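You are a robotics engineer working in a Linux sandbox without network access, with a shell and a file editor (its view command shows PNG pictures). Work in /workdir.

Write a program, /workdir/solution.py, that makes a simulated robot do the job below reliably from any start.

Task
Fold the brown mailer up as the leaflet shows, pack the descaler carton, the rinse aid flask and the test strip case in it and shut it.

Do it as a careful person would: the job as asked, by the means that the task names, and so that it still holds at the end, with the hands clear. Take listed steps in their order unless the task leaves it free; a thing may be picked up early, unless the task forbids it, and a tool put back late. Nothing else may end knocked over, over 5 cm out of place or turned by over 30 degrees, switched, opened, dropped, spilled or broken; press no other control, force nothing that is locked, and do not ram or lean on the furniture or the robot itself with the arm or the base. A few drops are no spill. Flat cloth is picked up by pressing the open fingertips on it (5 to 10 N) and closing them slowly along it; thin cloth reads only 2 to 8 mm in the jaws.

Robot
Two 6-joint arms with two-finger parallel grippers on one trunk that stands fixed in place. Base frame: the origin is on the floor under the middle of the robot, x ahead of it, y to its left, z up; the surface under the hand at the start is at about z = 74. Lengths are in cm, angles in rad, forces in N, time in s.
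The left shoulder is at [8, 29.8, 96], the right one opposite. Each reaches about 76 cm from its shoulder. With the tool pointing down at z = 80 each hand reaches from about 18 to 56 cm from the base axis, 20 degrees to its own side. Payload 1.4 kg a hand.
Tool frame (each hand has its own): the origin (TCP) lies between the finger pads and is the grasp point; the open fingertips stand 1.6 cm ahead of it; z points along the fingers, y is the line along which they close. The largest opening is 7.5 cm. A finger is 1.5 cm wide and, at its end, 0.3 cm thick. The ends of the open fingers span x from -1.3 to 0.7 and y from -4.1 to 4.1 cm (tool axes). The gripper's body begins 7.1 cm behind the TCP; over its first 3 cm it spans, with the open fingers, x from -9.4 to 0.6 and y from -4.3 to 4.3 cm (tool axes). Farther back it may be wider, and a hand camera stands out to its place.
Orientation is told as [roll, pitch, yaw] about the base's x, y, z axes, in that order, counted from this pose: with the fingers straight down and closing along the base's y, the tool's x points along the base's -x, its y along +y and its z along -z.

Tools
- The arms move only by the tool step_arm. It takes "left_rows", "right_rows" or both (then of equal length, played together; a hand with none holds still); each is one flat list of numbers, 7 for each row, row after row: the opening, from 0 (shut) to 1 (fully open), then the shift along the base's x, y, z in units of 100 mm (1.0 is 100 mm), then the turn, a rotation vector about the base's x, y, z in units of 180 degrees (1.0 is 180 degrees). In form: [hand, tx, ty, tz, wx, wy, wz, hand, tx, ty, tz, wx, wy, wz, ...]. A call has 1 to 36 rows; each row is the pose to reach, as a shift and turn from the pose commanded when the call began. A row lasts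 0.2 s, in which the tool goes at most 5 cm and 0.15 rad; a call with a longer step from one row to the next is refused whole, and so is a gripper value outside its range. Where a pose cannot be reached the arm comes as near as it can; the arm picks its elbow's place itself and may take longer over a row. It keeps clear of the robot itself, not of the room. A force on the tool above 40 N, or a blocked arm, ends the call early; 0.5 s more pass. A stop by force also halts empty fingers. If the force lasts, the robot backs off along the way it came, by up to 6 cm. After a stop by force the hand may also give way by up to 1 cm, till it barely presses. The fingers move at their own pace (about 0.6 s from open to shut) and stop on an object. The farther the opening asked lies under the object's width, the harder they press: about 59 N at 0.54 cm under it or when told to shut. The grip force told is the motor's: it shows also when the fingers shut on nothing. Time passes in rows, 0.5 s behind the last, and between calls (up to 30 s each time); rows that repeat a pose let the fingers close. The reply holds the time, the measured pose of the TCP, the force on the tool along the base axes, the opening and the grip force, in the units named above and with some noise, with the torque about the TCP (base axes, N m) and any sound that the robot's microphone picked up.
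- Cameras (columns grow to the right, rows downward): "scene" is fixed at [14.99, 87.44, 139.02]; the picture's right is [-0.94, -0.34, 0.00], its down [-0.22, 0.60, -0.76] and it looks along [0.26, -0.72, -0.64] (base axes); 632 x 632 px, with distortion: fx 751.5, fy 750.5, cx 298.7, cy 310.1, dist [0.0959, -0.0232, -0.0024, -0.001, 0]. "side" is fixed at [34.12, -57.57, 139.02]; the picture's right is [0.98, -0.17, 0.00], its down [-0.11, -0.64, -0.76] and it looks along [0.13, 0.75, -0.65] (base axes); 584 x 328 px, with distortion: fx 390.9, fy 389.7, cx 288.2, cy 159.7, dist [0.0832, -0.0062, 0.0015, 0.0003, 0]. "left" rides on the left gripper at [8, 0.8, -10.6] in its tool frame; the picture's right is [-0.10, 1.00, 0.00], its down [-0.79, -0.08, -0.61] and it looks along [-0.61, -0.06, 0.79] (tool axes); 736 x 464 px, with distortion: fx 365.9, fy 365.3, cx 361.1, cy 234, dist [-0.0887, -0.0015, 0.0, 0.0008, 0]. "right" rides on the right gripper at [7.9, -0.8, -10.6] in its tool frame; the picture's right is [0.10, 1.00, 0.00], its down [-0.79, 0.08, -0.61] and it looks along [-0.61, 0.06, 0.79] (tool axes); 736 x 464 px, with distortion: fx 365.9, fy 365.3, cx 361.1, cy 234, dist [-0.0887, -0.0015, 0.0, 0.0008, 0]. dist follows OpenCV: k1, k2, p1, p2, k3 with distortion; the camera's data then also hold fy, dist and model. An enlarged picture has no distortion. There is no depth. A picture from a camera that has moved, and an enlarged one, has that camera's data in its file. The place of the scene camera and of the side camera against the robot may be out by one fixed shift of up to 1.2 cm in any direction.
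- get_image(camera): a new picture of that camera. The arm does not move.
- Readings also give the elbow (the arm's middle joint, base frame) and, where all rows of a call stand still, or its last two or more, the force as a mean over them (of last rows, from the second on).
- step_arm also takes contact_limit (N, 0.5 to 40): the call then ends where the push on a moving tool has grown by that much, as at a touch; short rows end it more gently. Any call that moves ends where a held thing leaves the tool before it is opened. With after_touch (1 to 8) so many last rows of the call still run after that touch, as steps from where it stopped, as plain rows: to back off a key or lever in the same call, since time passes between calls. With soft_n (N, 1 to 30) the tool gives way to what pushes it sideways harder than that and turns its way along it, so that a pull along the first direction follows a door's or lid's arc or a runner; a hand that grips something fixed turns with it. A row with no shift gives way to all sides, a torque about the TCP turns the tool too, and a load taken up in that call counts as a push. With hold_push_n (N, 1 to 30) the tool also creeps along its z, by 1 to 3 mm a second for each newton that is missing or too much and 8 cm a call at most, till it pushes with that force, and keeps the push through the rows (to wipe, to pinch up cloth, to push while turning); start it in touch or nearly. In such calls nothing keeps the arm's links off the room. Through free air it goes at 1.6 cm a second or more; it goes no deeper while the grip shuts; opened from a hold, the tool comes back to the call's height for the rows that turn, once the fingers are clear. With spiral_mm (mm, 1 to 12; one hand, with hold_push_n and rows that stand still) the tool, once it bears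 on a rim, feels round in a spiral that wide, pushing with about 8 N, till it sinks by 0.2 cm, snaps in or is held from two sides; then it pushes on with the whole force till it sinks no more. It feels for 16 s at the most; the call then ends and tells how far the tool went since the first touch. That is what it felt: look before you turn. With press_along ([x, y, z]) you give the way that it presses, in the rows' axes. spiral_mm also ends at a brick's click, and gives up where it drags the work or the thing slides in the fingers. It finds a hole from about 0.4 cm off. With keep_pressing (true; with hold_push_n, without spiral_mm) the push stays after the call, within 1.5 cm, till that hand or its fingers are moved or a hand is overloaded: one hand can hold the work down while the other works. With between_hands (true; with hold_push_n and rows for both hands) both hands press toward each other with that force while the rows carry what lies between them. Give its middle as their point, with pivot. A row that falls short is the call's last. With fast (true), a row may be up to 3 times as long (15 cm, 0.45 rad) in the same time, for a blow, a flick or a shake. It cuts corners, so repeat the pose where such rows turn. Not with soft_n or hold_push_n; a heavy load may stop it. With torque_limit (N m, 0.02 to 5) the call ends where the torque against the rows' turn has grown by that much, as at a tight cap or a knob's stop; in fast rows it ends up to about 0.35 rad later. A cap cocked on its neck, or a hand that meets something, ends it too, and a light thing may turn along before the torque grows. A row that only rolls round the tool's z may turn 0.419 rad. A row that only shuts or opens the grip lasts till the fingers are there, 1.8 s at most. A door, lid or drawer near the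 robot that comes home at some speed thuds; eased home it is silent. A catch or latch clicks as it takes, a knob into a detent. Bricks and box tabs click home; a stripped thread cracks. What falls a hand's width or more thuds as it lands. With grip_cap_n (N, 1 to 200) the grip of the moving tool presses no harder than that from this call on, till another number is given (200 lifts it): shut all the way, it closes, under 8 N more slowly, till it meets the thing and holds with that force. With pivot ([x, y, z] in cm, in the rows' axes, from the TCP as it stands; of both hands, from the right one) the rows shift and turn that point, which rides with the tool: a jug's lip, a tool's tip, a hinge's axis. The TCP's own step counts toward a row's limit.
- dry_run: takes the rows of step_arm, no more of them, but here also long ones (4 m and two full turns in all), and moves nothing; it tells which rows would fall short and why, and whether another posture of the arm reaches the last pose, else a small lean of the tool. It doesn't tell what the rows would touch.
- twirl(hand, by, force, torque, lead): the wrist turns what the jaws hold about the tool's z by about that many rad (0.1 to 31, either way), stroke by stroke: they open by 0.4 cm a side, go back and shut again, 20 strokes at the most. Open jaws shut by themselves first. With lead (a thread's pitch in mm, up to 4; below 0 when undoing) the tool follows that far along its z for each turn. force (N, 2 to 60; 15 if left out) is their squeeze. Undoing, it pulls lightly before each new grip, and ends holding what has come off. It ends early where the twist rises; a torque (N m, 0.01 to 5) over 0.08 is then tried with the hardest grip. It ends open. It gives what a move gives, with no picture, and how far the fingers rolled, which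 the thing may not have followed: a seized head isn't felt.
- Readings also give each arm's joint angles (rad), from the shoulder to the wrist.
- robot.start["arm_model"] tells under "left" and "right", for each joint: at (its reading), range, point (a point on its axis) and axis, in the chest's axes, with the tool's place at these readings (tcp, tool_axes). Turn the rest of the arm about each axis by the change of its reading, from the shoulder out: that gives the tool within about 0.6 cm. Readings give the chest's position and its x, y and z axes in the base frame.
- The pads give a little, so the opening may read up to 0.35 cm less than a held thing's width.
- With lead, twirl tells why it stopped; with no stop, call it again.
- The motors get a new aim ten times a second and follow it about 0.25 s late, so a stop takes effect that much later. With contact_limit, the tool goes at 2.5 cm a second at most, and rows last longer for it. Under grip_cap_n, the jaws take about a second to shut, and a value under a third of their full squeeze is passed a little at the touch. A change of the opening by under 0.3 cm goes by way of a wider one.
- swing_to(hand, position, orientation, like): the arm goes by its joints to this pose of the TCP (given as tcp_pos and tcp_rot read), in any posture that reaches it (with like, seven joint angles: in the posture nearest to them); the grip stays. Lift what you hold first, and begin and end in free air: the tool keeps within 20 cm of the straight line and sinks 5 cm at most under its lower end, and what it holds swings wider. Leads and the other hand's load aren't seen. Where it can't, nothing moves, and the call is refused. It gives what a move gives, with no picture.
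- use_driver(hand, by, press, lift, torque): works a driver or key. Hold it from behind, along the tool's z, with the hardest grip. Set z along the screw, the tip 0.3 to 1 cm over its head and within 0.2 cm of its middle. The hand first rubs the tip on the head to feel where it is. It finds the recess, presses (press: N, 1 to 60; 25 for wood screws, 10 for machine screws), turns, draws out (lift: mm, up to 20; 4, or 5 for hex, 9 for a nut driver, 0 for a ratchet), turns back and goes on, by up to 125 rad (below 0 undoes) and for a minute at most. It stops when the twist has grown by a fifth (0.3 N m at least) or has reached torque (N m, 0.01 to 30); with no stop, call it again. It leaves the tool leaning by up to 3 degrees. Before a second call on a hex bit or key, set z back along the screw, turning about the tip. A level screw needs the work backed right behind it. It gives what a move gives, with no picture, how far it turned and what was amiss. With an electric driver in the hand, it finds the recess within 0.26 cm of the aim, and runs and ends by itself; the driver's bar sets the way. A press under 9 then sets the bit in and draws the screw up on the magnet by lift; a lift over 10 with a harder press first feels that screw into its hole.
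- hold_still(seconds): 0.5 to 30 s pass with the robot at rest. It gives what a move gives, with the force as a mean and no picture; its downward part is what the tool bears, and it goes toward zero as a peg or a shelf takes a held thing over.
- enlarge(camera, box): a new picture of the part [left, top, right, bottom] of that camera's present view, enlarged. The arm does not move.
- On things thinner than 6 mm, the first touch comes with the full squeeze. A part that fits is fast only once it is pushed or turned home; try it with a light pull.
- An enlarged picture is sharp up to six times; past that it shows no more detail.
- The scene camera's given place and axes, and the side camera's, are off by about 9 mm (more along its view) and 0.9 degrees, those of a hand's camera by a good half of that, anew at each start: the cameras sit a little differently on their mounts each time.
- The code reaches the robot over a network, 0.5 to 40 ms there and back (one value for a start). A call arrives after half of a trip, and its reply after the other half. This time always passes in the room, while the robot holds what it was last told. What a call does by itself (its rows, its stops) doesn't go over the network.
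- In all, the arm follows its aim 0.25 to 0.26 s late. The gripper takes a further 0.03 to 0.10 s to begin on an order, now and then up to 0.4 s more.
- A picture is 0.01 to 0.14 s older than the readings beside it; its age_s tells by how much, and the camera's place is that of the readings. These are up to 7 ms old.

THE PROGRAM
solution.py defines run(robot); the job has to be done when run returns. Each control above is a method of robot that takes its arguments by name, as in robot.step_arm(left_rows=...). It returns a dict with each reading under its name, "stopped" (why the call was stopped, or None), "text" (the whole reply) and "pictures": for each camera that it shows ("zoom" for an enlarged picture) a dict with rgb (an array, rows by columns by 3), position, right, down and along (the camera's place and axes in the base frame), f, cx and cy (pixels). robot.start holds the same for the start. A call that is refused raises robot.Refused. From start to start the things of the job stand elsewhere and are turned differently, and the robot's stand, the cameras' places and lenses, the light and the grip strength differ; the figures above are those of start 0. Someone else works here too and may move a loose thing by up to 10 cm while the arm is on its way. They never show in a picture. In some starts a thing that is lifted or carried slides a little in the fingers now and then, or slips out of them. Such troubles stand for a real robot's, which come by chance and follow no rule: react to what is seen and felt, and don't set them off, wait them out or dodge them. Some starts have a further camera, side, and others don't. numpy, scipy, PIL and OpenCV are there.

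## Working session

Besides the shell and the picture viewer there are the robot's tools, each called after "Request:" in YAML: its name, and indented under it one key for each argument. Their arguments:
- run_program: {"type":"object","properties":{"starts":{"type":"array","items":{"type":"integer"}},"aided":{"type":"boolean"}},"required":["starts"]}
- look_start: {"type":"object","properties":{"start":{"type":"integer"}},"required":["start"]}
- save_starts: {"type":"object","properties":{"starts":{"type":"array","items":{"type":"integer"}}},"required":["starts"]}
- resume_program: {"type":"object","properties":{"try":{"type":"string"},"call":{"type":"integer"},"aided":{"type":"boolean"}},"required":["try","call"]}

Start 0 reads:
t: 0.0
left_tcp_pos: [28.86, 26.85, 100.69]
left_tcp_rot: [-0.01, 0.0, -0.002]
left_force: [0.5, 0.0, -0.3]
left_torque: [0.02, 0.0, -0.01]
left_gripper_width: 7.49
left_gripper_force: 0.0
left_joint angles: [0.11, 0.012, 0.0, 1.707, 1.422, 1.56, 0.106]
left_elbow: [8.19, 29.72, 122.36]
right_tcp_pos: [26.89, -5.15, 98.35]
right_tcp_rot: [-0.003, -0.01, 0.01]
right_force: [-0.2, -1.0, 0.2]
right_torque: [-0.01, -0.01, -0.02]
right_gripper_width: 7.49
right_gripper_force: 0.0
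right_joint angles: [0.782, 0.314, 0.0, 1.443, 1.379, 1.58, 0.771]
right_elbow: [13.17, -22.56, 121.04]
chest position: [-0.01, 0.01, 95.99]
chest axes: [[1.0, 0.0004, 0.0], [-0.0004, 1.0, 0.0], [0.0, 0.0, 1.0]]
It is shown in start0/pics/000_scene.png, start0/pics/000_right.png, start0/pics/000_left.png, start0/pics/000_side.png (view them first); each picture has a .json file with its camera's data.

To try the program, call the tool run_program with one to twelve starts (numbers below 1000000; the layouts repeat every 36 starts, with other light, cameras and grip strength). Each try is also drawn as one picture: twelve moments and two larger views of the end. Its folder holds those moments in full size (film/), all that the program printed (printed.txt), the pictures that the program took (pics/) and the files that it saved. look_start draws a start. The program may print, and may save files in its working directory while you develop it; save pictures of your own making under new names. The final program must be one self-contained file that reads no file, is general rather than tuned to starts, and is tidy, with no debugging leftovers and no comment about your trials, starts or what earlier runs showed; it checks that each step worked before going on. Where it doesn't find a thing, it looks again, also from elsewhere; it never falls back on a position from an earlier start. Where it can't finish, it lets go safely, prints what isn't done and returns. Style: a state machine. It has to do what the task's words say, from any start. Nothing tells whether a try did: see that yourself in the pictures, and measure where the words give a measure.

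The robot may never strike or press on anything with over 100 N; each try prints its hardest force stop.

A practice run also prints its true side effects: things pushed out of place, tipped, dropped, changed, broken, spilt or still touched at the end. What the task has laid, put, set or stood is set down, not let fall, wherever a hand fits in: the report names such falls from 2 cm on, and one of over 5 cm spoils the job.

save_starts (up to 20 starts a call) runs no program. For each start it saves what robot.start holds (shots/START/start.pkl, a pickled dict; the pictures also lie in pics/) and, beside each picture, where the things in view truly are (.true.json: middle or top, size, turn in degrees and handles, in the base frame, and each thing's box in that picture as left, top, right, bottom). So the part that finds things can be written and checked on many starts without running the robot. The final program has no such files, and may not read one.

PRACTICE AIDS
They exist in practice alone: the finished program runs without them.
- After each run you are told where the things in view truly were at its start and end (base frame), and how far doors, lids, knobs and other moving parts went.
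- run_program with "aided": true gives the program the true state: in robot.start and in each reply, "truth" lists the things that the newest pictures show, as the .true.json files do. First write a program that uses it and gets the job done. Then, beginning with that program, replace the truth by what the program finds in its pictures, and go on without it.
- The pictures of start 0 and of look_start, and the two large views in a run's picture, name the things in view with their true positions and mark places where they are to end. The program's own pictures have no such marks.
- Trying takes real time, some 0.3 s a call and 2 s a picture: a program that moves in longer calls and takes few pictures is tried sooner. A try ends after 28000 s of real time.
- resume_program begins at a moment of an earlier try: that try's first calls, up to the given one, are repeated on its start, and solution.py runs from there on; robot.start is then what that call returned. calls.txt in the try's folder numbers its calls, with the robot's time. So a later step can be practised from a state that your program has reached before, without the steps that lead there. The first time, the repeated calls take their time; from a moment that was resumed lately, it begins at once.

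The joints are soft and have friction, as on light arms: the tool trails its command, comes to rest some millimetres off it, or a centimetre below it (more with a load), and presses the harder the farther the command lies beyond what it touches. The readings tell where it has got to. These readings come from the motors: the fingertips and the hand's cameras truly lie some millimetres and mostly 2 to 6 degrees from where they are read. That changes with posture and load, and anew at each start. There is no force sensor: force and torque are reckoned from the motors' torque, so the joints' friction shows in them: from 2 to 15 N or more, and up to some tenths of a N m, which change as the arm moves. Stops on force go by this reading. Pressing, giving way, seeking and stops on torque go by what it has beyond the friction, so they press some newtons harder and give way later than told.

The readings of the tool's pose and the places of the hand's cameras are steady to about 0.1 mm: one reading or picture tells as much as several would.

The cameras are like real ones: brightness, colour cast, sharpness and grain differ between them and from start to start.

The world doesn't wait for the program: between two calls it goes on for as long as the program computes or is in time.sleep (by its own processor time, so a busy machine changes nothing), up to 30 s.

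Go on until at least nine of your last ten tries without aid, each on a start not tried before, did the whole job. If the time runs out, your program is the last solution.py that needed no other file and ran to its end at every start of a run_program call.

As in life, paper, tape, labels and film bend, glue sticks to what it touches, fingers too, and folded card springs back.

```bash
cd /workdir; ls -laR . | head -50; nproc; free -g; python3 -c "import cv2, numpy, scipy; print(cv2.__version__, numpy.__version__, scipy.__version__)"; pip list 2>/dev/null
```

```text
.:
total 16
drwxr-xr-x  4 agent agent 4096 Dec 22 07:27 .
drwxr-xr-x 22 root  root  4096 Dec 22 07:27 ..
drwxr-xr-x  2 agent agent 4096 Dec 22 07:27 pics
drwxr-xr-x  3 agent agent 4096 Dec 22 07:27 start0

./pics:
total 8
drwxr-xr-x 2 agent agent 4096 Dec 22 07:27 .
drwxr-xr-x 4 agent agent 4096 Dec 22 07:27 ..

./start0:
total 12
drwxr-xr-x 3 agent agent 4096 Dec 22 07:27 .
drwxr-xr-x 4 agent agent 4096 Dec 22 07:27 ..
drwxr-xr-x 2 agent agent 4096 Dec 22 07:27 pics

./start0/pics:
total 1616
drwxr-xr-x 2 agent agent   4096 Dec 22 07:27 .
drwxr-xr-x 3 agent agent   4096 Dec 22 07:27 ..
-rw-r--r-- 1 agent agent    270 Jan  1  1970 000_left.json
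-rw-r--r-- 1 agent agent 434848 Jan  1  1970 000_left.png
-rw-r--r-- 1 agent agent    272 Jan  1  1970 000_right.json
-rw-r--r-- 1 agent agent 408421 Jan  1  1970 000_right.png
-rw-r--r-- 1 agent agent    274 Jan  1  1970 000_scene.json
-rw-r--r-- 1 agent agent 502621 Jan  1  1970 000_scene.png
-rw-r--r-- 1 agent agent    271 Jan  1  1970 000_side.json
-rw-r--r-- 1 agent agent 277292 Jan  1  1970 000_side.png
2
               total        used        free      shared  buff/cache   available
Mem:               3           0           3           0           0           3
Swap:              0           0           0
4.12.0 2.3.5 1.16.1
```

View /workdir/start0/pics/000_scene.png

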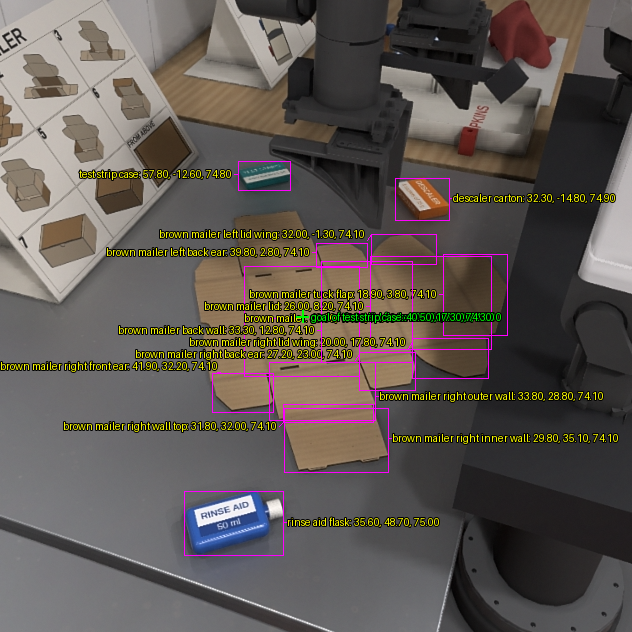

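View /workdir/start0/pics/000_right.png

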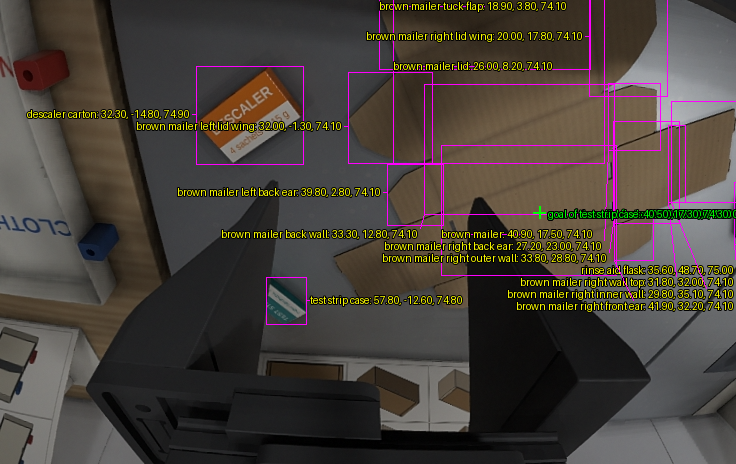

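View /workdir/start0/pics/000_left.png

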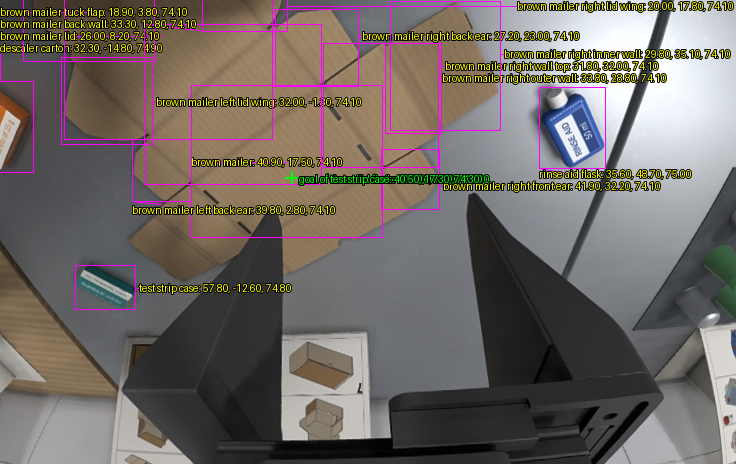

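View /workdir/start0/pics/000_side.png

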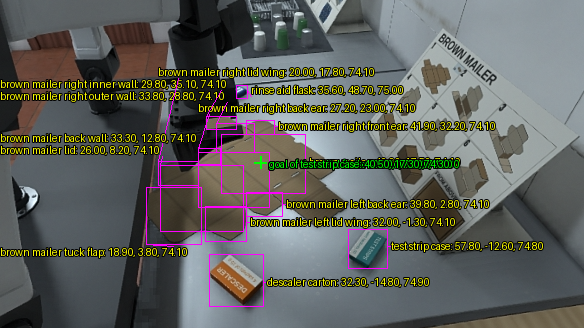

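Request:
save_starts:
  starts: [0,1,2,3,4,5,6,7,8,9,10,11,12,13,14,15,16,17,18,19]

```text
shots/0: start.pkl, pics/000_scene.true.json, pics/000_right.true.json, pics/000_left.true.json, pics/000_side.true.json
shots/1: start.pkl, pics/000_scene.true.json, pics/000_right.true.json, pics/000_left.true.json, pics/000_side.true.json
shots/2: start.pkl, pics/000_scene.true.json, pics/000_right.true.json, pics/000_left.true.json, pics/000_side.true.json
shots/3: start.pkl, pics/000_scene.true.json, pics/000_right.true.json, pics/000_left.true.json, pics/000_side.true.json
shots/4: start.pkl, pics/000_scene.true.json, pics/000_right.true.json, pics/000_left.true.json, pics/000_side.true.json
shots/5: start.pkl, pics/000_scene.true.json, pics/000_right.true.json, pics/000_left.true.json, pics/000_side.true.json
shots/6: start.pkl, pics/000_scene.true.json, pics/000_right.true.json, pics/000_left.true.json, pics/000_side.true.json
shots/7: start.pkl, pics/000_scene.true.json, pics/000_right.true.json, pics/000_left.true.json, pics/000_side.true.json
shots/8: start.pkl, pics/000_scene.true.json, pics/000_right.true.json, pics/000_left.true.json, pics/000_side.true.json
shots/9: start.pkl, pics/000_scene.true.json, pics/000_right.true.json, pics/000_left.true.json, pics/000_side.true.json
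shots/10: start.pkl, pics/000_scene.true.json, pics/000_right.true.json, pics/000_left.true.json, pics/000_side.true.json
shots/11: start.pkl, pics/000_scene.true.json, pics/000_right.true.json, pics/000_left.true.json, pics/000_side.true.json
shots/12: start.pkl, pics/000_scene.true.json, pics/000_right.true.json, pics/000_left.true.json, pics/000_side.true.json
shots/13: start.pkl, pics/000_scene.true.json, pics/000_right.true.json, pics/000_left.true.json, pics/000_side.true.json
shots/14: start.pkl, pics/000_scene.true.json, pics/000_right.true.json, pics/000_left.true.json, pics/000_side.true.json
shots/15: start.pkl, pics/000_scene.true.json, pics/000_right.true.json, pics/000_left.true.json, pics/000_side.true.json
shots/16: start.pkl, pics/000_scene.true.json, pics/000_right.true.json, pics/000_left.true.json, pics/000_side.true.json
shots/17: start.pkl, pics/000_scene.true.json, pics/000_right.true.json, pics/000_left.true.json, pics/000_side.true.json
shots/18: start.pkl, pics/000_scene.true.json, pics/000_right.true.json, pics/000_left.true.json, pics/000_side.true.json
shots/19: start.pkl, pics/000_scene.true.json, pics/000_right.true.json, pics/000_left.true.json, pics/000_side.true.json
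```

```bash
cd /workdir; cat start0/pics/*.json; ls -R shots | head -40
```

```text
{"position": [20.9, 27.72, 111.3], "right": [0.1001, 0.9949, -0.0115], "down": [0.788, -0.0722, 0.6115], "along": [0.6076, -0.0702, -0.7912], "f": 365.9, "cx": 361.1, "cy": 234.0, "fy": 365.3, "dist": [-0.0887, -0.0015, 0.0, 0.0008, 0], "model": "radial", "age_s": 0.02}{"position": [18.9, -5.91, 108.89], "right": [-0.1074, 0.9942, -0.0039], "down": [0.7809, 0.0869, 0.6186], "along": [0.6154, 0.0634, -0.7857], "f": 365.9, "cx": 361.1, "cy": 234.0, "fy": 365.3, "dist": [-0.0887, -0.0015, 0.0, 0.0008, 0], "model": "radial", "age_s": 0.034}{"position": [14.99, 87.44, 139.02], "right": [-0.939, -0.3438, 0.0], "down": [-0.2215, 0.605, -0.7648], "along": [0.2629, -0.7182, -0.6443], "f": 751.5, "cx": 298.7, "cy": 310.1, "fy": 750.5, "dist": [0.0959, -0.0232, -0.0024, -0.001, 0], "model": "radial", "age_s": 0.042}{"position": [34.12, -57.57, 139.02], "right": [0.9849, -0.1731, 0.0], "down": [-0.112, -0.6372, -0.7625], "along": [0.132, 0.751, -0.647], "f": 390.9, "cx": 288.2, "cy": 159.7, "fy": 389.7, "dist": [0.0832, -0.0062, 0.0015, 0.0003, 0], "model": "radial", "age_s": 0.047}shots:
0
1
10
11
12
13
14
15
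16
17
18
19
2
3
4
5
6
7
8
9

shots/0:
pics
start.pkl

shots/0/pics:
000_left.json
000_left.png
000_left.true.json
000_right.json
000_right.png
000_right.true.json
000_scene.json
000_scene.png
000_scene.true.json
000_side.json
000_side.png
000_side.true.json
```

Request:
save_starts:
  starts: [20,21,22,23,24,25,26,27,28,29,30,31,32,33,34,35]

```text
shots/20: start.pkl, pics/000_scene.true.json, pics/000_right.true.json, pics/000_left.true.json, pics/000_side.true.json
shots/21: start.pkl, pics/000_scene.true.json, pics/000_right.true.json, pics/000_left.true.json, pics/000_side.true.json
shots/22: start.pkl, pics/000_scene.true.json, pics/000_right.true.json, pics/000_left.true.json, pics/000_side.true.json
shots/23: start.pkl, pics/000_scene.true.json, pics/000_right.true.json, pics/000_left.true.json, pics/000_side.true.json
shots/24: start.pkl, pics/000_scene.true.json, pics/000_right.true.json, pics/000_left.true.json, pics/000_side.true.json
shots/25: start.pkl, pics/000_scene.true.json, pics/000_right.true.json, pics/000_left.true.json, pics/000_side.true.json
shots/26: start.pkl, pics/000_scene.true.json, pics/000_right.true.json, pics/000_left.true.json, pics/000_side.true.json
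shots/27: start.pkl, pics/000_scene.true.json, pics/000_right.true.json, pics/000_left.true.json, pics/000_side.true.json
shots/28: start.pkl, pics/000_scene.true.json, pics/000_right.true.json, pics/000_left.true.json, pics/000_side.true.json
shots/29: start.pkl, pics/000_scene.true.json, pics/000_right.true.json, pics/000_left.true.json, pics/000_side.true.json
shots/30: start.pkl, pics/000_scene.true.json, pics/000_right.true.json, pics/000_left.true.json, pics/000_side.true.json
shots/31: start.pkl, pics/000_scene.true.json, pics/000_right.true.json, pics/000_left.true.json, pics/000_side.true.json
shots/32: start.pkl, pics/000_scene.true.json, pics/000_right.true.json, pics/000_left.true.json, pics/000_side.true.json
shots/33: start.pkl, pics/000_scene.true.json, pics/000_right.true.json, pics/000_left.true.json, pics/000_side.true.json
shots/34: start.pkl, pics/000_scene.true.json, pics/000_right.true.json, pics/000_left.true.json, pics/000_side.true.json
shots/35: start.pkl, pics/000_scene.true.json, pics/000_right.true.json, pics/000_left.true.json, pics/000_side.true.json
```

```bash
cd /workdir; python3 - <<'E'
import pickle,json
s=pickle.load(open('shots/0/start.pkl','rb'))
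for k,v in s.items():
    if k=='pictures':
        for c,p in v.items(): print(c,{a:(b if a!='rgb' else b.shape) for a,b in p.items()})
    else: print(k,v)
t=json.load(open('shots/0/pics/000_scene.true.json'))
print(type(t))
for x in (t if isinstance(t,list) else t.items()): print(x)
E
```

```text
stopped None
text t: 0.0
left_tcp_pos: [28.86, 26.85, 100.69]
left_tcp_rot: [-0.01, 0.0, -0.002]
left_force: [0.5, 0.0, -0.3]
left_torque: [0.02, 0.0, -0.01]
left_gripper_width: 7.49
left_gripper_force: 0.0
left_joint angles: [0.11, 0.012, 0.0, 1.707, 1.422, 1.56, 0.106]
left_elbow: [8.19, 29.72, 122.36]
right_tcp_pos: [26.89, -5.15, 98.35]
right_tcp_rot: [-0.003, -0.01, 0.01]
right_force: [-0.2, -1.0, 0.2]
right_torque: [-0.01, -0.01, -0.02]
right_gripper_width: 7.49
right_gripper_force: 0.0
right_joint angles: [0.782, 0.314, 0.0, 1.443, 1.379, 1.58, 0.771]
right_elbow: [13.17, -22.56, 121.04]
chest position: [-0.01, 0.01, 95.99]
chest axes: [[1.0, 0.0004, 0.0], [-0.0004, 1.0, 0.0], [0.0, 0.0, 1.0]]
t 0.0
left_tcp_pos [28.86, 26.85, 100.69]
left_tcp_rot [-0.01, 0.0, -0.002]
left_force [0.5, 0.0, -0.3]
left_torque [0.02, 0.0, -0.01]
left_gripper_width 7.49
left_gripper_force 0.0
left_joint angles [0.11, 0.012, 0.0, 1.707, 1.422, 1.56, 0.106]
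left_elbow [8.19, 29.72, 122.36]
right_tcp_pos [26.89, -5.15, 98.35]
right_tcp_rot [-0.003, -0.01, 0.01]
right_force [-0.2, -1.0, 0.2]
right_torque [-0.01, -0.01, -0.02]
right_gripper_width 7.49
right_gripper_force 0.0
right_joint angles [0.782, 0.314, 0.0, 1.443, 1.379, 1.58, 0.771]
right_elbow [13.17, -22.56, 121.04]
chest position [-0.01, 0.01, 95.99]
chest axes [[1.0, 0.0004, 0.0], [-0.0004, 1.0, 0.0], [0.0, 0.0, 1.0]]
scene {'position': array([ 14.99,  87.44, 139.02]), 'right': array([-0.939 , -0.3438,  0.    ]), 'down': array([-0.2215,  0.605 , -0.7648]), 'along': array([ 0.2629, -0.7182, -0.6443]), 'f': 751.5, 'cx': 298.7, 'cy': 310.1, 'fy': 750.5, 'dist': array([ 0.0959, -0.0232, -0.0024, -0.001 ,  0.    ]), 'model': 'radial', 'age_s': 0.042, 'rgb': (632, 632, 3)}
right {'position': array([ 18.9 ,  -5.91, 108.89]), 'right': array([-0.1074,  0.9942, -0.0039]), 'down': array([0.7809, 0.0869, 0.6186]), 'along': array([ 0.6154,  0.0634, -0.7857]), 'f': 365.9, 'cx': 361.1, 'cy': 234.0, 'fy': 365.3, 'dist': array([-0.0887, -0.0015,  0.    ,  0.0008,  0.    ]), 'model': 'radial', 'age_s': 0.034, 'rgb': (464, 736, 3)}
left {'position': array([ 20.9 ,  27.72, 111.3 ]), 'right': array([ 0.1001,  0.9949, -0.0115]), 'down': array([ 0.788 , -0.0722,  0.6115]), 'along': array([ 0.6076, -0.0702, -0.7912]), 'f': 365.9, 'cx': 361.1, 'cy': 234.0, 'fy': 365.3, 'dist': array([-0.0887, -0.0015,  0.    ,  0.0008,  0.    ]), 'model': 'radial', 'age_s': 0.02, 'rgb': (464, 736, 3)}
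side {'position': array([ 34.12, -57.57, 139.02]), 'right': array([ 0.9849, -0.1731,  0.    ]), 'down': array([-0.112 , -0.6372, -0.7625]), 'along': array([ 0.132,  0.751, -0.647]), 'f': 390.9, 'cx': 288.2, 'cy': 159.7, 'fy': 389.7, 'dist': array([ 0.0832, -0.0062,  0.0015,  0.0003,  0.    ]), 'model': 'radial', 'age_s': 0.047, 'rgb': (328, 584, 3)}
arm_model {'left': {'at': [0.10961, 0.01187, 0.0, 1.70711, 1.42227, 1.55963, 0.10681], 'range': [[-2.58309, 3.01942], [-1.53589, 2.05949], [0.0, 0.0], [0.03491, 3.05433], [-1.53589, 1.53589], [0.03491, 3.10669], [-2.05949, 2.05949]], 'point': [[6.0, 30.0, -4.09], [7.99, 29.78, 0.0], [7.99, 29.78, 0.0], [8.3, 29.74, 26.4], [33.26, 27.0, 28.72], [37.19, 26.57, 21.32], [33.27, 26.96, 17.79]], 'axis': [[0.0, 0.0, -1.0], [0.1094, 0.994, 0.0], [0.0, 0.0, 0.0], [0.1094, 0.994, 0.0], [0.1094, 0.994, 0.0], [0.994, -0.1094, 0.0005], [0.0007, 0.0111, 0.9999]], 'slides': [False, False, False, False, False, False, False], 'tcp': [28.86, 26.83, 4.69], 'tool_axes': [[-1.0, 0.0027, 0.0007], [0.0027, 0.9999, -0.0111], [-0.0007, -0.0111, -0.9999]]}, 'right': {'at': [0.78208, 0.31486, 0.0, 1.44321, 1.37881, 1.58005, 0.77213], 'range': [[-2.58309, 3.01942], [-1.53589, 2.05949], [0.0, 0.0], [0.03491, 3.05433], [-1.53589, 1.53589], [0.03491, 3.10669], [-2.05949, 2.05949]], 'point': [[6.0, -30.0, -4.09], [7.42, -28.59, 0.0], [7.42, -28.59, 0.0], [13.22, -22.83, 25.1], [31.09, -5.08, 26.44], [33.92, -2.27, 19.05], [31.15, -5.06, 15.51]], 'axis': [[0.0, 0.0, 1.0], [-0.7047, 0.7095, 0.0], [0.0, 0.0, 0.0], [-0.7047, 0.7095, 0.0], [-0.7047, 0.7095, 0.0], [-0.7095, -0.7047, -0.0048], [0.0098, -0.0032, -0.9999]], 'slides': [False, False, False, False, False, False, False], 'tcp': [26.88, -5.15, 2.36], 'tool_axes': [[-0.9999, -0.0098, -0.0098], [-0.0098, 0.9999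, -0.0033], [0.0098, -0.0032, -0.9999]]}}
<class 'dict'>
('time_s', 0.0)
('things', [{'name': 'brown mailer', 'centre': [40.9, 17.5, 74.1], 'size': [19.6, 10.8, 0.3], 'yaw': 122.0, 'tilt': 0, 'foot_top_z': [74.0, 74.3], 'box': [244, 266, 359, 376]}, {'name': 'descaler carton', 'centre': [32.3, -14.8, 74.9], 'size': [8.5, 5.0, 1.8], 'yaw': 130.0, 'tilt': 0, 'foot_top_z': [74.0, 75.8], 'box': [395, 178, 449, 220]}, {'name': 'brown mailer inside', 'top': [40.5, 17.3, 74.3], 'size': [15.2, 8.1], 'yaw': 122.0}, {'name': 'rinse aid flask', 'centre': [35.6, 48.7, 75.0], 'size': [9.1, 4.6, 2.0], 'yaw': -142.0, 'tilt': 0, 'foot_top_z': [74.0, 76.0], 'box': [184, 491, 283, 555]}, {'name': 'test strip case', 'centre': [57.8, -12.6, 74.8], 'size': [7.6, 4.4, 1.6], 'yaw': -137.0, 'tilt': 0, 'foot_top_z': [74.0, 75.6], 'box': [238, 161, 290, 190]}, {'name': 'brown mailer left lid wing', 'centre': [32.0, -1.3, 74.1], 'handles': [[32.6, -4.1, 74.1]], 'moves': 'turns', 'axis': [-0.85, -0.53, 0.0], 'pivot': [30.8, 0.9, 74.1], 'now': 0.0, 'shut_open': [90.0, 0.0], 'box': [371, 234, 436, 264]}, {'name': 'brown mailer tuck flap', 'centre': [18.9, 3.8, 74.1], 'handles': [[17.0, 2.6, 74.1]], 'moves': 'turns', 'axis': [-0.53, 0.85, 0.0], 'pivot': [21.6, 5.4, 74.1], 'now': -0.0, 'shut_open': [90.0, 0.0], 'box': [443, 254, 507, 335]}, {'name': 'brown mailer right back ear', 'centre': [27.2, 23.0, 74.1], 'handles': [[26.5, 24.7, 74.1]], 'moves': 'turns', 'axis': [0.85, 0.53, 0.0], 'pivot': [28.3, 20.8, 74.1], 'now': 0.0, 'shut_open': [90.0, 0.0], 'box': [359, 352, 415, 390]}, {'name': 'brown mailer right outer wall', 'centre': [33.8, 28.8, 74.1], 'moves': 'turns', 'axis': [0.85, 0.53, 0.0], 'pivot': [35.6, 25.8, 74.1], 'now': -0.0, 'shut_open': [90.0, 0.0], 'box': [269, 362, 375, 420]}, {'name': 'brown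 mailer right wall top', 'centre': [31.8, 32.0, 74.1], 'moves': 'turns', 'axis': [0.85, 0.53, 0.0], 'pivot': [32.0, 31.7, 74.1], 'now': 0.0, 'shut_open': [90.0, 0.0], 'box': [283, 404, 373, 422]}, {'name': 'brown mailer lid', 'centre': [26.0, 8.2, 74.1], 'moves': 'turns', 'axis': [-0.53, 0.85, 0.0], 'pivot': [30.4, 11.0, 74.1], 'now': -0.0, 'shut_open': [90.0, 0.0], 'box': [370, 256, 491, 349]}, {'name': 'brown mailer right inner wall', 'centre': [29.8, 35.1, 74.1], 'handles': [[28.4, 37.4, 74.1]], 'moves': 'turns', 'axis': [0.85, 0.53, 0.0], 'pivot': [31.6, 32.3, 74.1], 'now': 0.0, 'shut_open': [90.0, 0.0], 'box': [284, 408, 388, 472]}, {'name': 'brown mailer left back ear', 'centre': [39.8, 2.8, 74.1], 'handles': [[41.1, 1.5, 74.1]], 'moves': 'turns', 'axis': [-0.85, -0.53, 0.0], 'pivot': [38.3, 4.7, 74.1], 'now': 0.0, 'shut_open': [90.0, 0.0], 'box': [316, 243, 367, 267]}, {'name': 'brown mailer right lid wing', 'centre': [20.0, 17.8, 74.1], 'handles': [[17.8, 19.5, 74.1]], 'moves': 'turns', 'axis': [0.85, 0.53, 0.0], 'pivot': [21.5, 15.7, 74.1], 'now': 0.0, 'shut_open': [90.0, 0.0], 'box': [412, 338, 488, 378]}, {'name': 'brown mailer right front ear', 'centre': [41.9, 32.2, 74.1], 'handles': [[40.6, 33.5, 74.1]], 'moves': 'turns', 'axis': [0.85, 0.53, 0.0], 'pivot': [43.4, 30.3, 74.1], 'now': -0.0, 'shut_open': [90.0, 0.0], 'box': [212, 373, 273, 412]}, {'name': 'brown mailer back wall', 'centre': [33.3, 12.8, 74.1], 'moves': 'turns', 'axis': [-0.53, 0.85, 0.0], 'pivot': [36.3, 14.6, 74.1], 'now': -0.0, 'shut_open': [90.0, 0.0], 'box': [321, 261, 412, 362]}])
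```

```bash
cd /workdir; mkdir -p dev view; cat > dev/survey.py <<'E'
import pickle,json,glob
import numpy as np
for i in range(36):
    th={}
    for f in glob.glob(f'shots/{i}/pics/*.true.json'):
        for x in json.load(open(f))['things']: th[x['name']]=x
    s=pickle.load(open(f'shots/{i}/start.pkl','rb'))
    m=th['brown mailer']
    lid=th.get('brown mailer lid')
    d=np.array(m['centre'][:2])-np.array(lid['centre'][:2])
    print(i,m['centre'],m['size'],m['yaw'],'front dir %.0f'%np.degrees(np.arctan2(d[1],d[0])),th['brown mailer inside']['size'] if 'brown mailer inside' in th else None,'|',*[(th[n]['centre'][:2],th[n]['yaw']) if n in th else None for n in ('descaler carton','rinse aid flask','test strip case')], [k for k in ('scene','side') if k in s])
    if i<3: print([ (n,th[n]['size']) for n in ('descaler carton','rinse aid flask','test strip case')], len(th))
E
python3 dev/survey.py
```

```text
0 [40.9, 17.5, 74.1] [19.6, 10.8, 0.3] 122.0 front dir 32 [15.2, 8.1] | ([32.3, -14.8], 130.0) ([35.6, 48.7], -142.0) ([57.8, -12.6], -137.0) []
[('descaler carton', [8.5, 5.0, 1.8]), ('rinse aid flask', [9.1, 4.6, 2.0]), ('test strip case', [7.6, 4.4, 1.6])] 16Traceback (most recent call last):
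  File "/workdir/dev/survey.py", line 10, in <module>
    d=np.array(m['centre'][:2])-np.array(lid['centre'][:2])
                                         ~~~^^^^^^^^^^
TypeError: 'NoneType' object is not subscriptable
```

```bash
cd /workdir; python3 - <<'E'
import cv2,numpy as np
ims=[]
for i in range(12):
    im=cv2.imread(f'shots/{i}/pics/000_scene.png'); ims.append(cv2.resize(im,(480,480),interpolation=cv2.INTER_AREA))
cv2.imwrite('view/a.png',np.vstack([np.hstack(ims[r*4:r*4+4]) for r in range(3)]))
E
```

```text
(no output)
```

View /workdir/view/a.png

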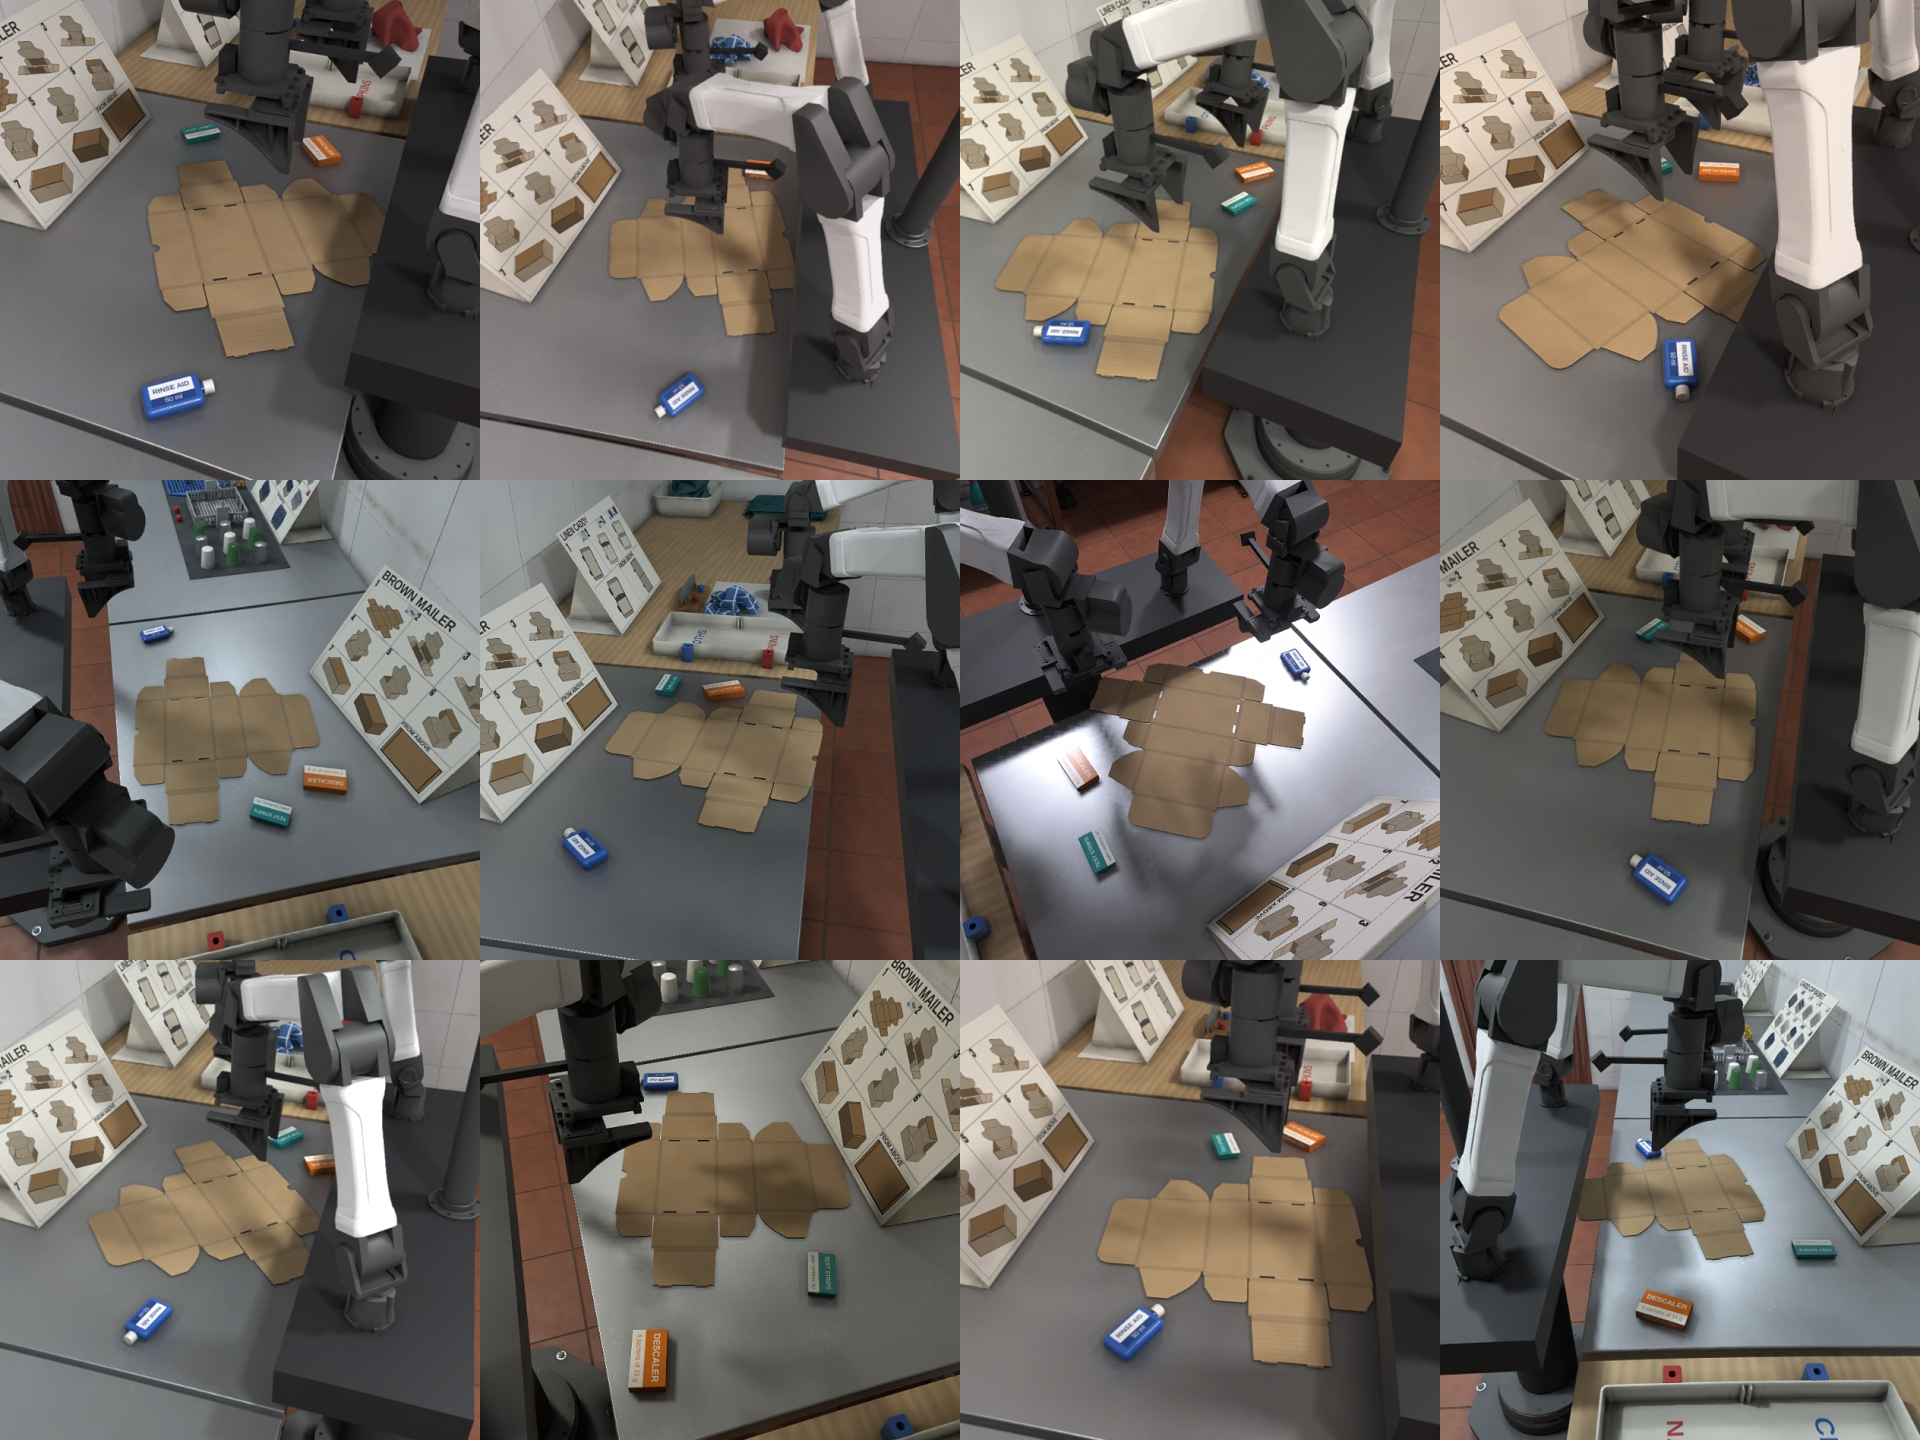

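```bash
cd /workdir; cat > dev/survey.py <<'E'
import pickle,json,glob
import numpy as np
names=set()
for i in range(36):
    th={}
    for f in glob.glob(f'shots/{i}/pics/*.true.json'):
        for x in json.load(open(f))['things']: th[x['name']]=x
    names|=set(th)
    s=pickle.load(open(f'shots/{i}/start.pkl','rb'))
    m=th['brown mailer']
    print(i,m['centre'],m['size'],m['yaw'],'|',*[(th[n]['centre'][:2],th[n]['yaw'],th[n]['size']) if n in th else None for n in ('descaler carton','rinse aid flask','test strip case')], [k for k in s['pictures']], len(th))
print(sorted(names))
E
python3 dev/survey.py
```

```text
0 [40.9, 17.5, 74.1] [19.6, 10.8, 0.3] 122.0 | ([32.3, -14.8], 130.0, [8.5, 5.0, 1.8]) ([35.6, 48.7], -142.0, [9.1, 4.6, 2.0]) ([57.8, -12.6], -137.0, [7.6, 4.4, 1.6]) ['scene', 'right', 'left', 'side'] 16
1 [30.0, -0.6, 74.1] [19.6, 10.8, 0.3] -74.0 | ([26.3, -23.9], -179.0, [8.5, 5.0, 1.8]) ([34.7, 37.6], 48.0, [9.1, 4.6, 2.0]) ([48.7, -32.1], -3.0, [7.6, 4.4, 1.6]) ['scene', 'right', 'left', 'side'] 16
2 [36.7, 19.4, 74.1] [19.6, 10.8, 0.3] -73.0 | ([29.2, -22.4], -132.0, [8.5, 5.0, 1.8]) ([43.4, 39.6], 20.0, [9.1, 4.6, 2.0]) ([28.2, -8.0], 64.0, [7.6, 4.4, 1.6]) ['scene', 'right', 'left', 'side'] 16
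3 [36.5, 4.5, 74.1] [19.6, 10.8, 0.3] -19.0 | ([37.1, -23.5], 20.0, [8.5, 5.0, 1.8]) ([23.1, 27.3], 118.0, [9.1, 4.6, 2.0]) ([50.5, -18.8], 56.0, [7.6, 4.4, 1.6]) ['scene', 'right', 'left', 'side'] 16
4 [41.3, -7.1, 74.1] [19.6, 10.8, 0.3] -96.0 | ([66.6, -27.4], 160.0, [8.5, 5.0, 1.8]) ([38.1, 27.7], 13.0, [9.1, 4.6, 2.0]) ([53.6, -32.5], 150.0, [7.6, 4.4, 1.6]) ['scene', 'right', 'left', 'side'] 16
5 [42.0, -16.5, 74.1] [19.6, 10.8, 0.3] -94.0 | ([52.0, -37.9], 28.0, [8.5, 5.0, 1.8]) ([65.3, 17.0], -40.0, [9.1, 4.6, 2.0]) ([64.9, -38.4], 87.0, [7.6, 4.4, 1.6]) ['scene', 'right', 'left', 'side'] 16
6 [33.0, 20.6, 74.1] [19.6, 10.8, 0.3] -132.0 | ([33.8, -8.5], 7.0, [8.5, 5.0, 1.8]) ([34.0, 48.2], -6.0, [9.1, 4.6, 2.0]) ([51.6, -11.7], -180.0, [7.6, 4.4, 1.6]) ['scene', 'right', 'left', 'side'] 16
7 [36.3, 6.9, 74.1] [19.6, 10.8, 0.3] -83.0 | ([30.7, -24.2], -39.0, [8.5, 5.0, 1.8]) ([34.3, 41.3], -22.0, [9.1, 4.6, 2.0]) ([52.2, -18.2], 65.0, [7.6, 4.4, 1.6]) ['scene', 'right', 'left', 'side'] 16
8 [34.9, -5.0, 74.1] [19.6, 10.8, 0.3] -48.0 | ([20.5, -22.8], 27.0, [8.5, 5.0, 1.8]) ([39.8, 31.2], 75.0, [9.1, 4.6, 2.0]) ([31.2, -31.1], 55.0, [7.6, 4.4, 1.6]) ['scene', 'right', 'left', 'side'] 16
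9 [46.0, 9.1, 74.1] [19.6, 10.8, 0.3] -107.0 | ([31.1, -25.0], -106.0, [8.5, 5.0, 1.8]) ([46.9, 36.9], 166.0, [9.1, 4.6, 2.0]) ([60.1, -18.8], -113.0, [7.6, 4.4, 1.6]) ['scene', 'right', 'left', 'side'] 16
10 [29.0, 6.7, 74.1] [19.6, 10.8, 0.3] -83.0 | ([28.5, -24.9], 146.0, [8.5, 5.0, 1.8]) ([46.2, 30.4], -116.0, [9.1, 4.6, 2.0]) ([42.8, -18.0], -68.0, [7.6, 4.4, 1.6]) ['scene', 'right', 'left', 'side'] 16
11 [42.9, 7.0, 74.1] [19.6, 10.8, 0.3] 98.0 | ([33.2, -30.1], -22.0, [8.5, 5.0, 1.8]) ([30.2, 25.1], 117.0, [9.1, 4.6, 2.0]) ([62.8, -15.9], 179.0, [7.6, 4.4, 1.6]) ['scene', 'right', 'left', 'side'] 16
12 [44.6, -1.5, 74.1] [19.6, 10.8, 0.3] -93.0 | ([46.8, -32.6], 79.0, [8.5, 5.0, 1.8]) ([38.9, 33.2], -144.0, [9.1, 4.6, 2.0]) ([35.9, -31.5], -9.0, [7.6, 4.4, 1.6]) ['scene', 'right', 'left', 'side'] 16
13 [31.9, 0.5, 74.1] [19.6, 10.8, 0.3] -106.0 | ([33.0, -30.4], 86.0, [8.5, 5.0, 1.8]) ([53.9, 22.6], -38.0, [9.1, 4.6, 2.0]) ([52.5, -23.0], 13.0, [7.6, 4.4, 1.6]) ['scene', 'right', 'left', 'side'] 16
14 [54.8, -8.6, 74.1] [19.6, 10.8, 0.3] 56.0 | ([40.0, -39.2], -177.0, [8.5, 5.0, 1.8]) ([54.9, 28.8], -37.0, [9.1, 4.6, 2.0]) ([72.6, -19.0], 13.0, [7.6, 4.4, 1.6]) ['scene', 'right', 'left', 'side'] 16
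15 [44.8, 8.7, 74.1] [19.6, 10.8, 0.3] -59.0 | ([31.8, -27.2], -57.0, [8.5, 5.0, 1.8]) ([34.2, 36.8], -159.0, [9.1, 4.6, 2.0]) ([43.8, -24.7], -29.0, [7.6, 4.4, 1.6]) ['scene', 'right', 'left', 'side'] 16
16 [33.6, 2.4, 74.1] [19.6, 10.8, 0.3] -75.0 | ([48.3, -22.0], 89.0, [8.5, 5.0, 1.8]) ([49.9, 36.8], -110.0, [9.1, 4.6, 2.0]) ([26.3, -20.4], 115.0, [7.6, 4.4, 1.6]) ['scene', 'right', 'left', 'side'] 16
17 [51.5, 5.4, 74.1] [19.6, 10.8, 0.3] 60.0 | ([43.2, -28.7], -20.0, [8.5, 5.0, 1.8]) ([38.4, 37.2], -66.0, [9.1, 4.6, 2.0]) ([53.6, -18.5], 168.0, [7.6, 4.4, 1.6]) ['scene', 'right', 'left', 'side'] 16
18 [41.7, -4.7, 74.1] [19.6, 10.8, 0.3] -97.0 | ([62.0, -37.6], 60.0, [8.5, 5.0, 1.8]) ([41.5, 27.5], -128.0, [9.1, 4.6, 2.0]) ([67.5, -25.0], 147.0, [7.6, 4.4, 1.6]) ['scene', 'right', 'left', 'side'] 16
19 [46.5, -2.4, 74.1] [19.6, 10.8, 0.3] -77.0 | ([38.3, -33.5], -10.0, [8.5, 5.0, 1.8]) ([63.8, 25.1], 17.0, [9.1, 4.6, 2.0]) ([38.2, -24.9], -149.0, [7.6, 4.4, 1.6]) ['scene', 'right', 'left', 'side'] 16
20 [41.6, -2.1, 74.1] [19.6, 10.8, 0.3] -83.0 | ([42.7, -38.3], -108.0, [8.5, 5.0, 1.8]) ([62.6, 20.5], 138.0, [9.1, 4.6, 2.0]) ([63.7, -33.5], 97.0, [7.6, 4.4, 1.6]) ['scene', 'right', 'left', 'side'] 16
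21 [37.1, 1.7, 74.1] [19.6, 10.8, 0.3] -85.0 | ([55.3, -24.4], 103.0, [8.5, 5.0, 1.8]) ([56.3, 32.2], -153.0, [9.1, 4.6, 2.0]) ([46.1, -30.5], 65.0, [7.6, 4.4, 1.6]) ['scene', 'right', 'left', 'side'] 16
22 [31.5, -2.4, 74.1] [19.6, 10.8, 0.3] -101.0 | ([26.4, -36.4], -69.0, [8.5, 5.0, 1.8]) ([43.0, 23.0], 98.0, [9.1, 4.6, 2.0]) ([48.7, -27.0], -121.0, [7.6, 4.4, 1.6]) ['scene', 'right', 'left', 'side'] 16
23 [43.4, 4.2, 74.1] [19.6, 10.8, 0.3] -106.0 | ([43.0, -29.0], 89.0, [8.5, 5.0, 1.8]) ([39.5, 32.3], 17.0, [9.1, 4.6, 2.0]) ([34.0, -28.5], 84.0, [7.6, 4.4, 1.6]) ['scene', 'right', 'left', 'side'] 16
24 [37.7, -11.2, 74.1] [19.6, 10.8, 0.3] -14.0 | ([26.7, -36.9], -175.0, [8.5, 5.0, 1.8]) ([37.2, 27.3], -95.0, [9.1, 4.6, 2.0]) ([42.9, -34.4], -35.0, [7.6, 4.4, 1.6]) ['scene', 'right', 'left', 'side'] 16
25 [33.2, 2.2, 74.1] [19.6, 10.8, 0.3] -92.0 | ([34.1, -31.0], -30.0, [8.5, 5.0, 1.8]) ([38.7, 37.6], 126.0, [9.1, 4.6, 2.0]) ([50.6, -22.2], -117.0, [7.6, 4.4, 1.6]) ['scene', 'right', 'left', 'side'] 16
26 [34.1, 3.7, 74.1] [19.6, 10.8, 0.3] -83.0 | ([45.1, -31.2], 161.0, [8.5, 5.0, 1.8]) ([51.6, 35.5], 130.0, [9.1, 4.6, 2.0]) ([56.0, -25.4], 126.0, [7.6, 4.4, 1.6]) ['scene', 'right', 'left', 'side'] 16
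27 [40.3, 7.9, 74.1] [19.6, 10.8, 0.3] -69.0 | ([42.6, -19.3], -176.0, [8.5, 5.0, 1.8]) ([49.4, 48.7], 142.0, [9.1, 4.6, 2.0]) ([61.4, -7.7], 138.0, [7.6, 4.4, 1.6]) ['scene', 'right', 'left', 'side'] 16
28 [37.6, 10.0, 74.1] [19.6, 10.8, 0.3] -92.0 | ([26.6, -11.8], -90.0, [8.5, 5.0, 1.8]) ([56.4, 36.2], -105.0, [9.1, 4.6, 2.0]) ([46.9, -11.3], 122.0, [7.6, 4.4, 1.6]) ['scene', 'right', 'left', 'side'] 16
29 [45.7, 17.2, 74.1] [19.6, 10.8, 0.3] 161.0 | ([40.8, -18.3], -81.0, [8.5, 5.0, 1.8]) ([37.2, 43.3], 120.0, [9.1, 4.6, 2.0]) ([50.2, -18.9], 114.0, [7.6, 4.4, 1.6]) ['scene', 'right', 'left', 'side'] 16
30 [27.8, 8.9, 74.1] [19.6, 10.8, 0.3] -96.0 | ([27.8, -24.0], -81.0, [8.5, 5.0, 1.8]) ([37.7, 41.6], 139.0, [9.1, 4.6, 2.0]) ([40.2, -15.0], 48.0, [7.6, 4.4, 1.6]) ['scene', 'right', 'left', 'side'] 16
31 [39.0, 0.7, 74.1] [19.6, 10.8, 0.3] -143.0 | ([34.5, -24.9], -138.0, [8.5, 5.0, 1.8]) ([35.2, 28.5], -53.0, [9.1, 4.6, 2.0]) ([51.4, -34.4], 92.0, [7.6, 4.4, 1.6]) ['scene', 'right', 'left', 'side'] 16
32 [33.1, 16.3, 74.1] [19.6, 10.8, 0.3] -95.0 | ([33.6, -22.2], -112.0, [8.5, 5.0, 1.8]) ([26.3, 42.1], -117.0, [9.1, 4.6, 2.0]) ([53.8, -7.1], -50.0, [7.6, 4.4, 1.6]) ['scene', 'right', 'left', 'side'] 16
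33 [35.0, 0.5, 74.1] [19.6, 10.8, 0.3] -141.0 | ([29.3, -29.3], -41.0, [8.5, 5.0, 1.8]) ([32.2, 26.7], 15.0, [9.1, 4.6, 2.0]) ([53.3, -31.3], -29.0, [7.6, 4.4, 1.6]) ['scene', 'right', 'left', 'side'] 16
34 [46.1, 8.2, 74.1] [19.6, 10.8, 0.3] -106.0 | ([38.4, -25.5], 139.0, [8.5, 5.0, 1.8]) ([48.2, 39.3], -174.0, [9.1, 4.6, 2.0]) ([52.3, -17.1], 112.0, [7.6, 4.4, 1.6]) ['scene', 'right', 'left', 'side'] 16
35 [27.6, 7.9, 74.1] [19.6, 10.8, 0.3] -88.0 | ([33.0, -21.7], 76.0, [8.5, 5.0, 1.8]) ([45.1, 38.7], -64.0, [9.1, 4.6, 2.0]) ([50.7, -20.2], -170.0, [7.6, 4.4, 1.6]) ['scene', 'right', 'left', 'side'] 16
['brown mailer', 'brown mailer back wall', 'brown mailer front wall', 'brown mailer inside', 'brown mailer left back ear', 'brown mailer left front ear', 'brown mailer left inner wall', 'brown mailer left lid wing', 'brown mailer left outer wall', 'brown mailer left wall top', 'brown mailer lid', 'brown mailer right back ear', 'brown mailer right front ear', 'brown mailer right inner wall', 'brown mailer right lid wing', 'brown mailer right outer wall', 'brown mailer right wall top', 'brown mailer tuck flap', 'cream pot', 'descaler carton', 'linen caddy', 'rinse aid flask', 'test strip case']
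```

```bash
cd /workdir; cat > solution.py <<'E'
import numpy as np, json
from PIL import Image
def run(robot):
    print([a for a in dir(robot) if not a.startswith('_')])
    r=robot.get_image(camera='side')
    print(r.keys())
    print(r['text'])
    for x in r['truth'] if isinstance(r['truth'],list) else r['truth']['things']: print(x)
    r=robot.enlarge(camera='side',box=[380,15,584,255])
    print({k:(v if k!='rgb' else v.shape) for k,v in r['pictures']['zoom'].items()})
    r=robot.enlarge(camera='scene',box=[0,0,200,300])
    r=robot.step_arm(left_rows=[1,0,0.3,0,0,0,0, 1,0,0.6,0,0,0,0,1,0,1.0,0,0,0,0],right_rows=[1,0,-0.3,0,0,0,0, 1,0,-0.6,0,0,0,0,1,0,-1.0,0,0,0,0])
    print(r.keys()); print(r['text'])
    r=robot.get_image(camera='scene')
    for x in r['truth'] if isinstance(r['truth'],list) else r['truth']['things']: print(x)
    r=robot.enlarge(camera='scene',box=[150,150,520,520])
    rows=[]
    for i in range(1,9): rows+=[1,0.15*i,0,0,0,-0.8*i/8/np.pi,0]
    print(robot.dry_run(left_rows=rows)['text'])
    r=robot.step_arm(left_rows=rows); print(r['text'])
    r=robot.get_image(camera='left')
E
```

```text
(no output)
```

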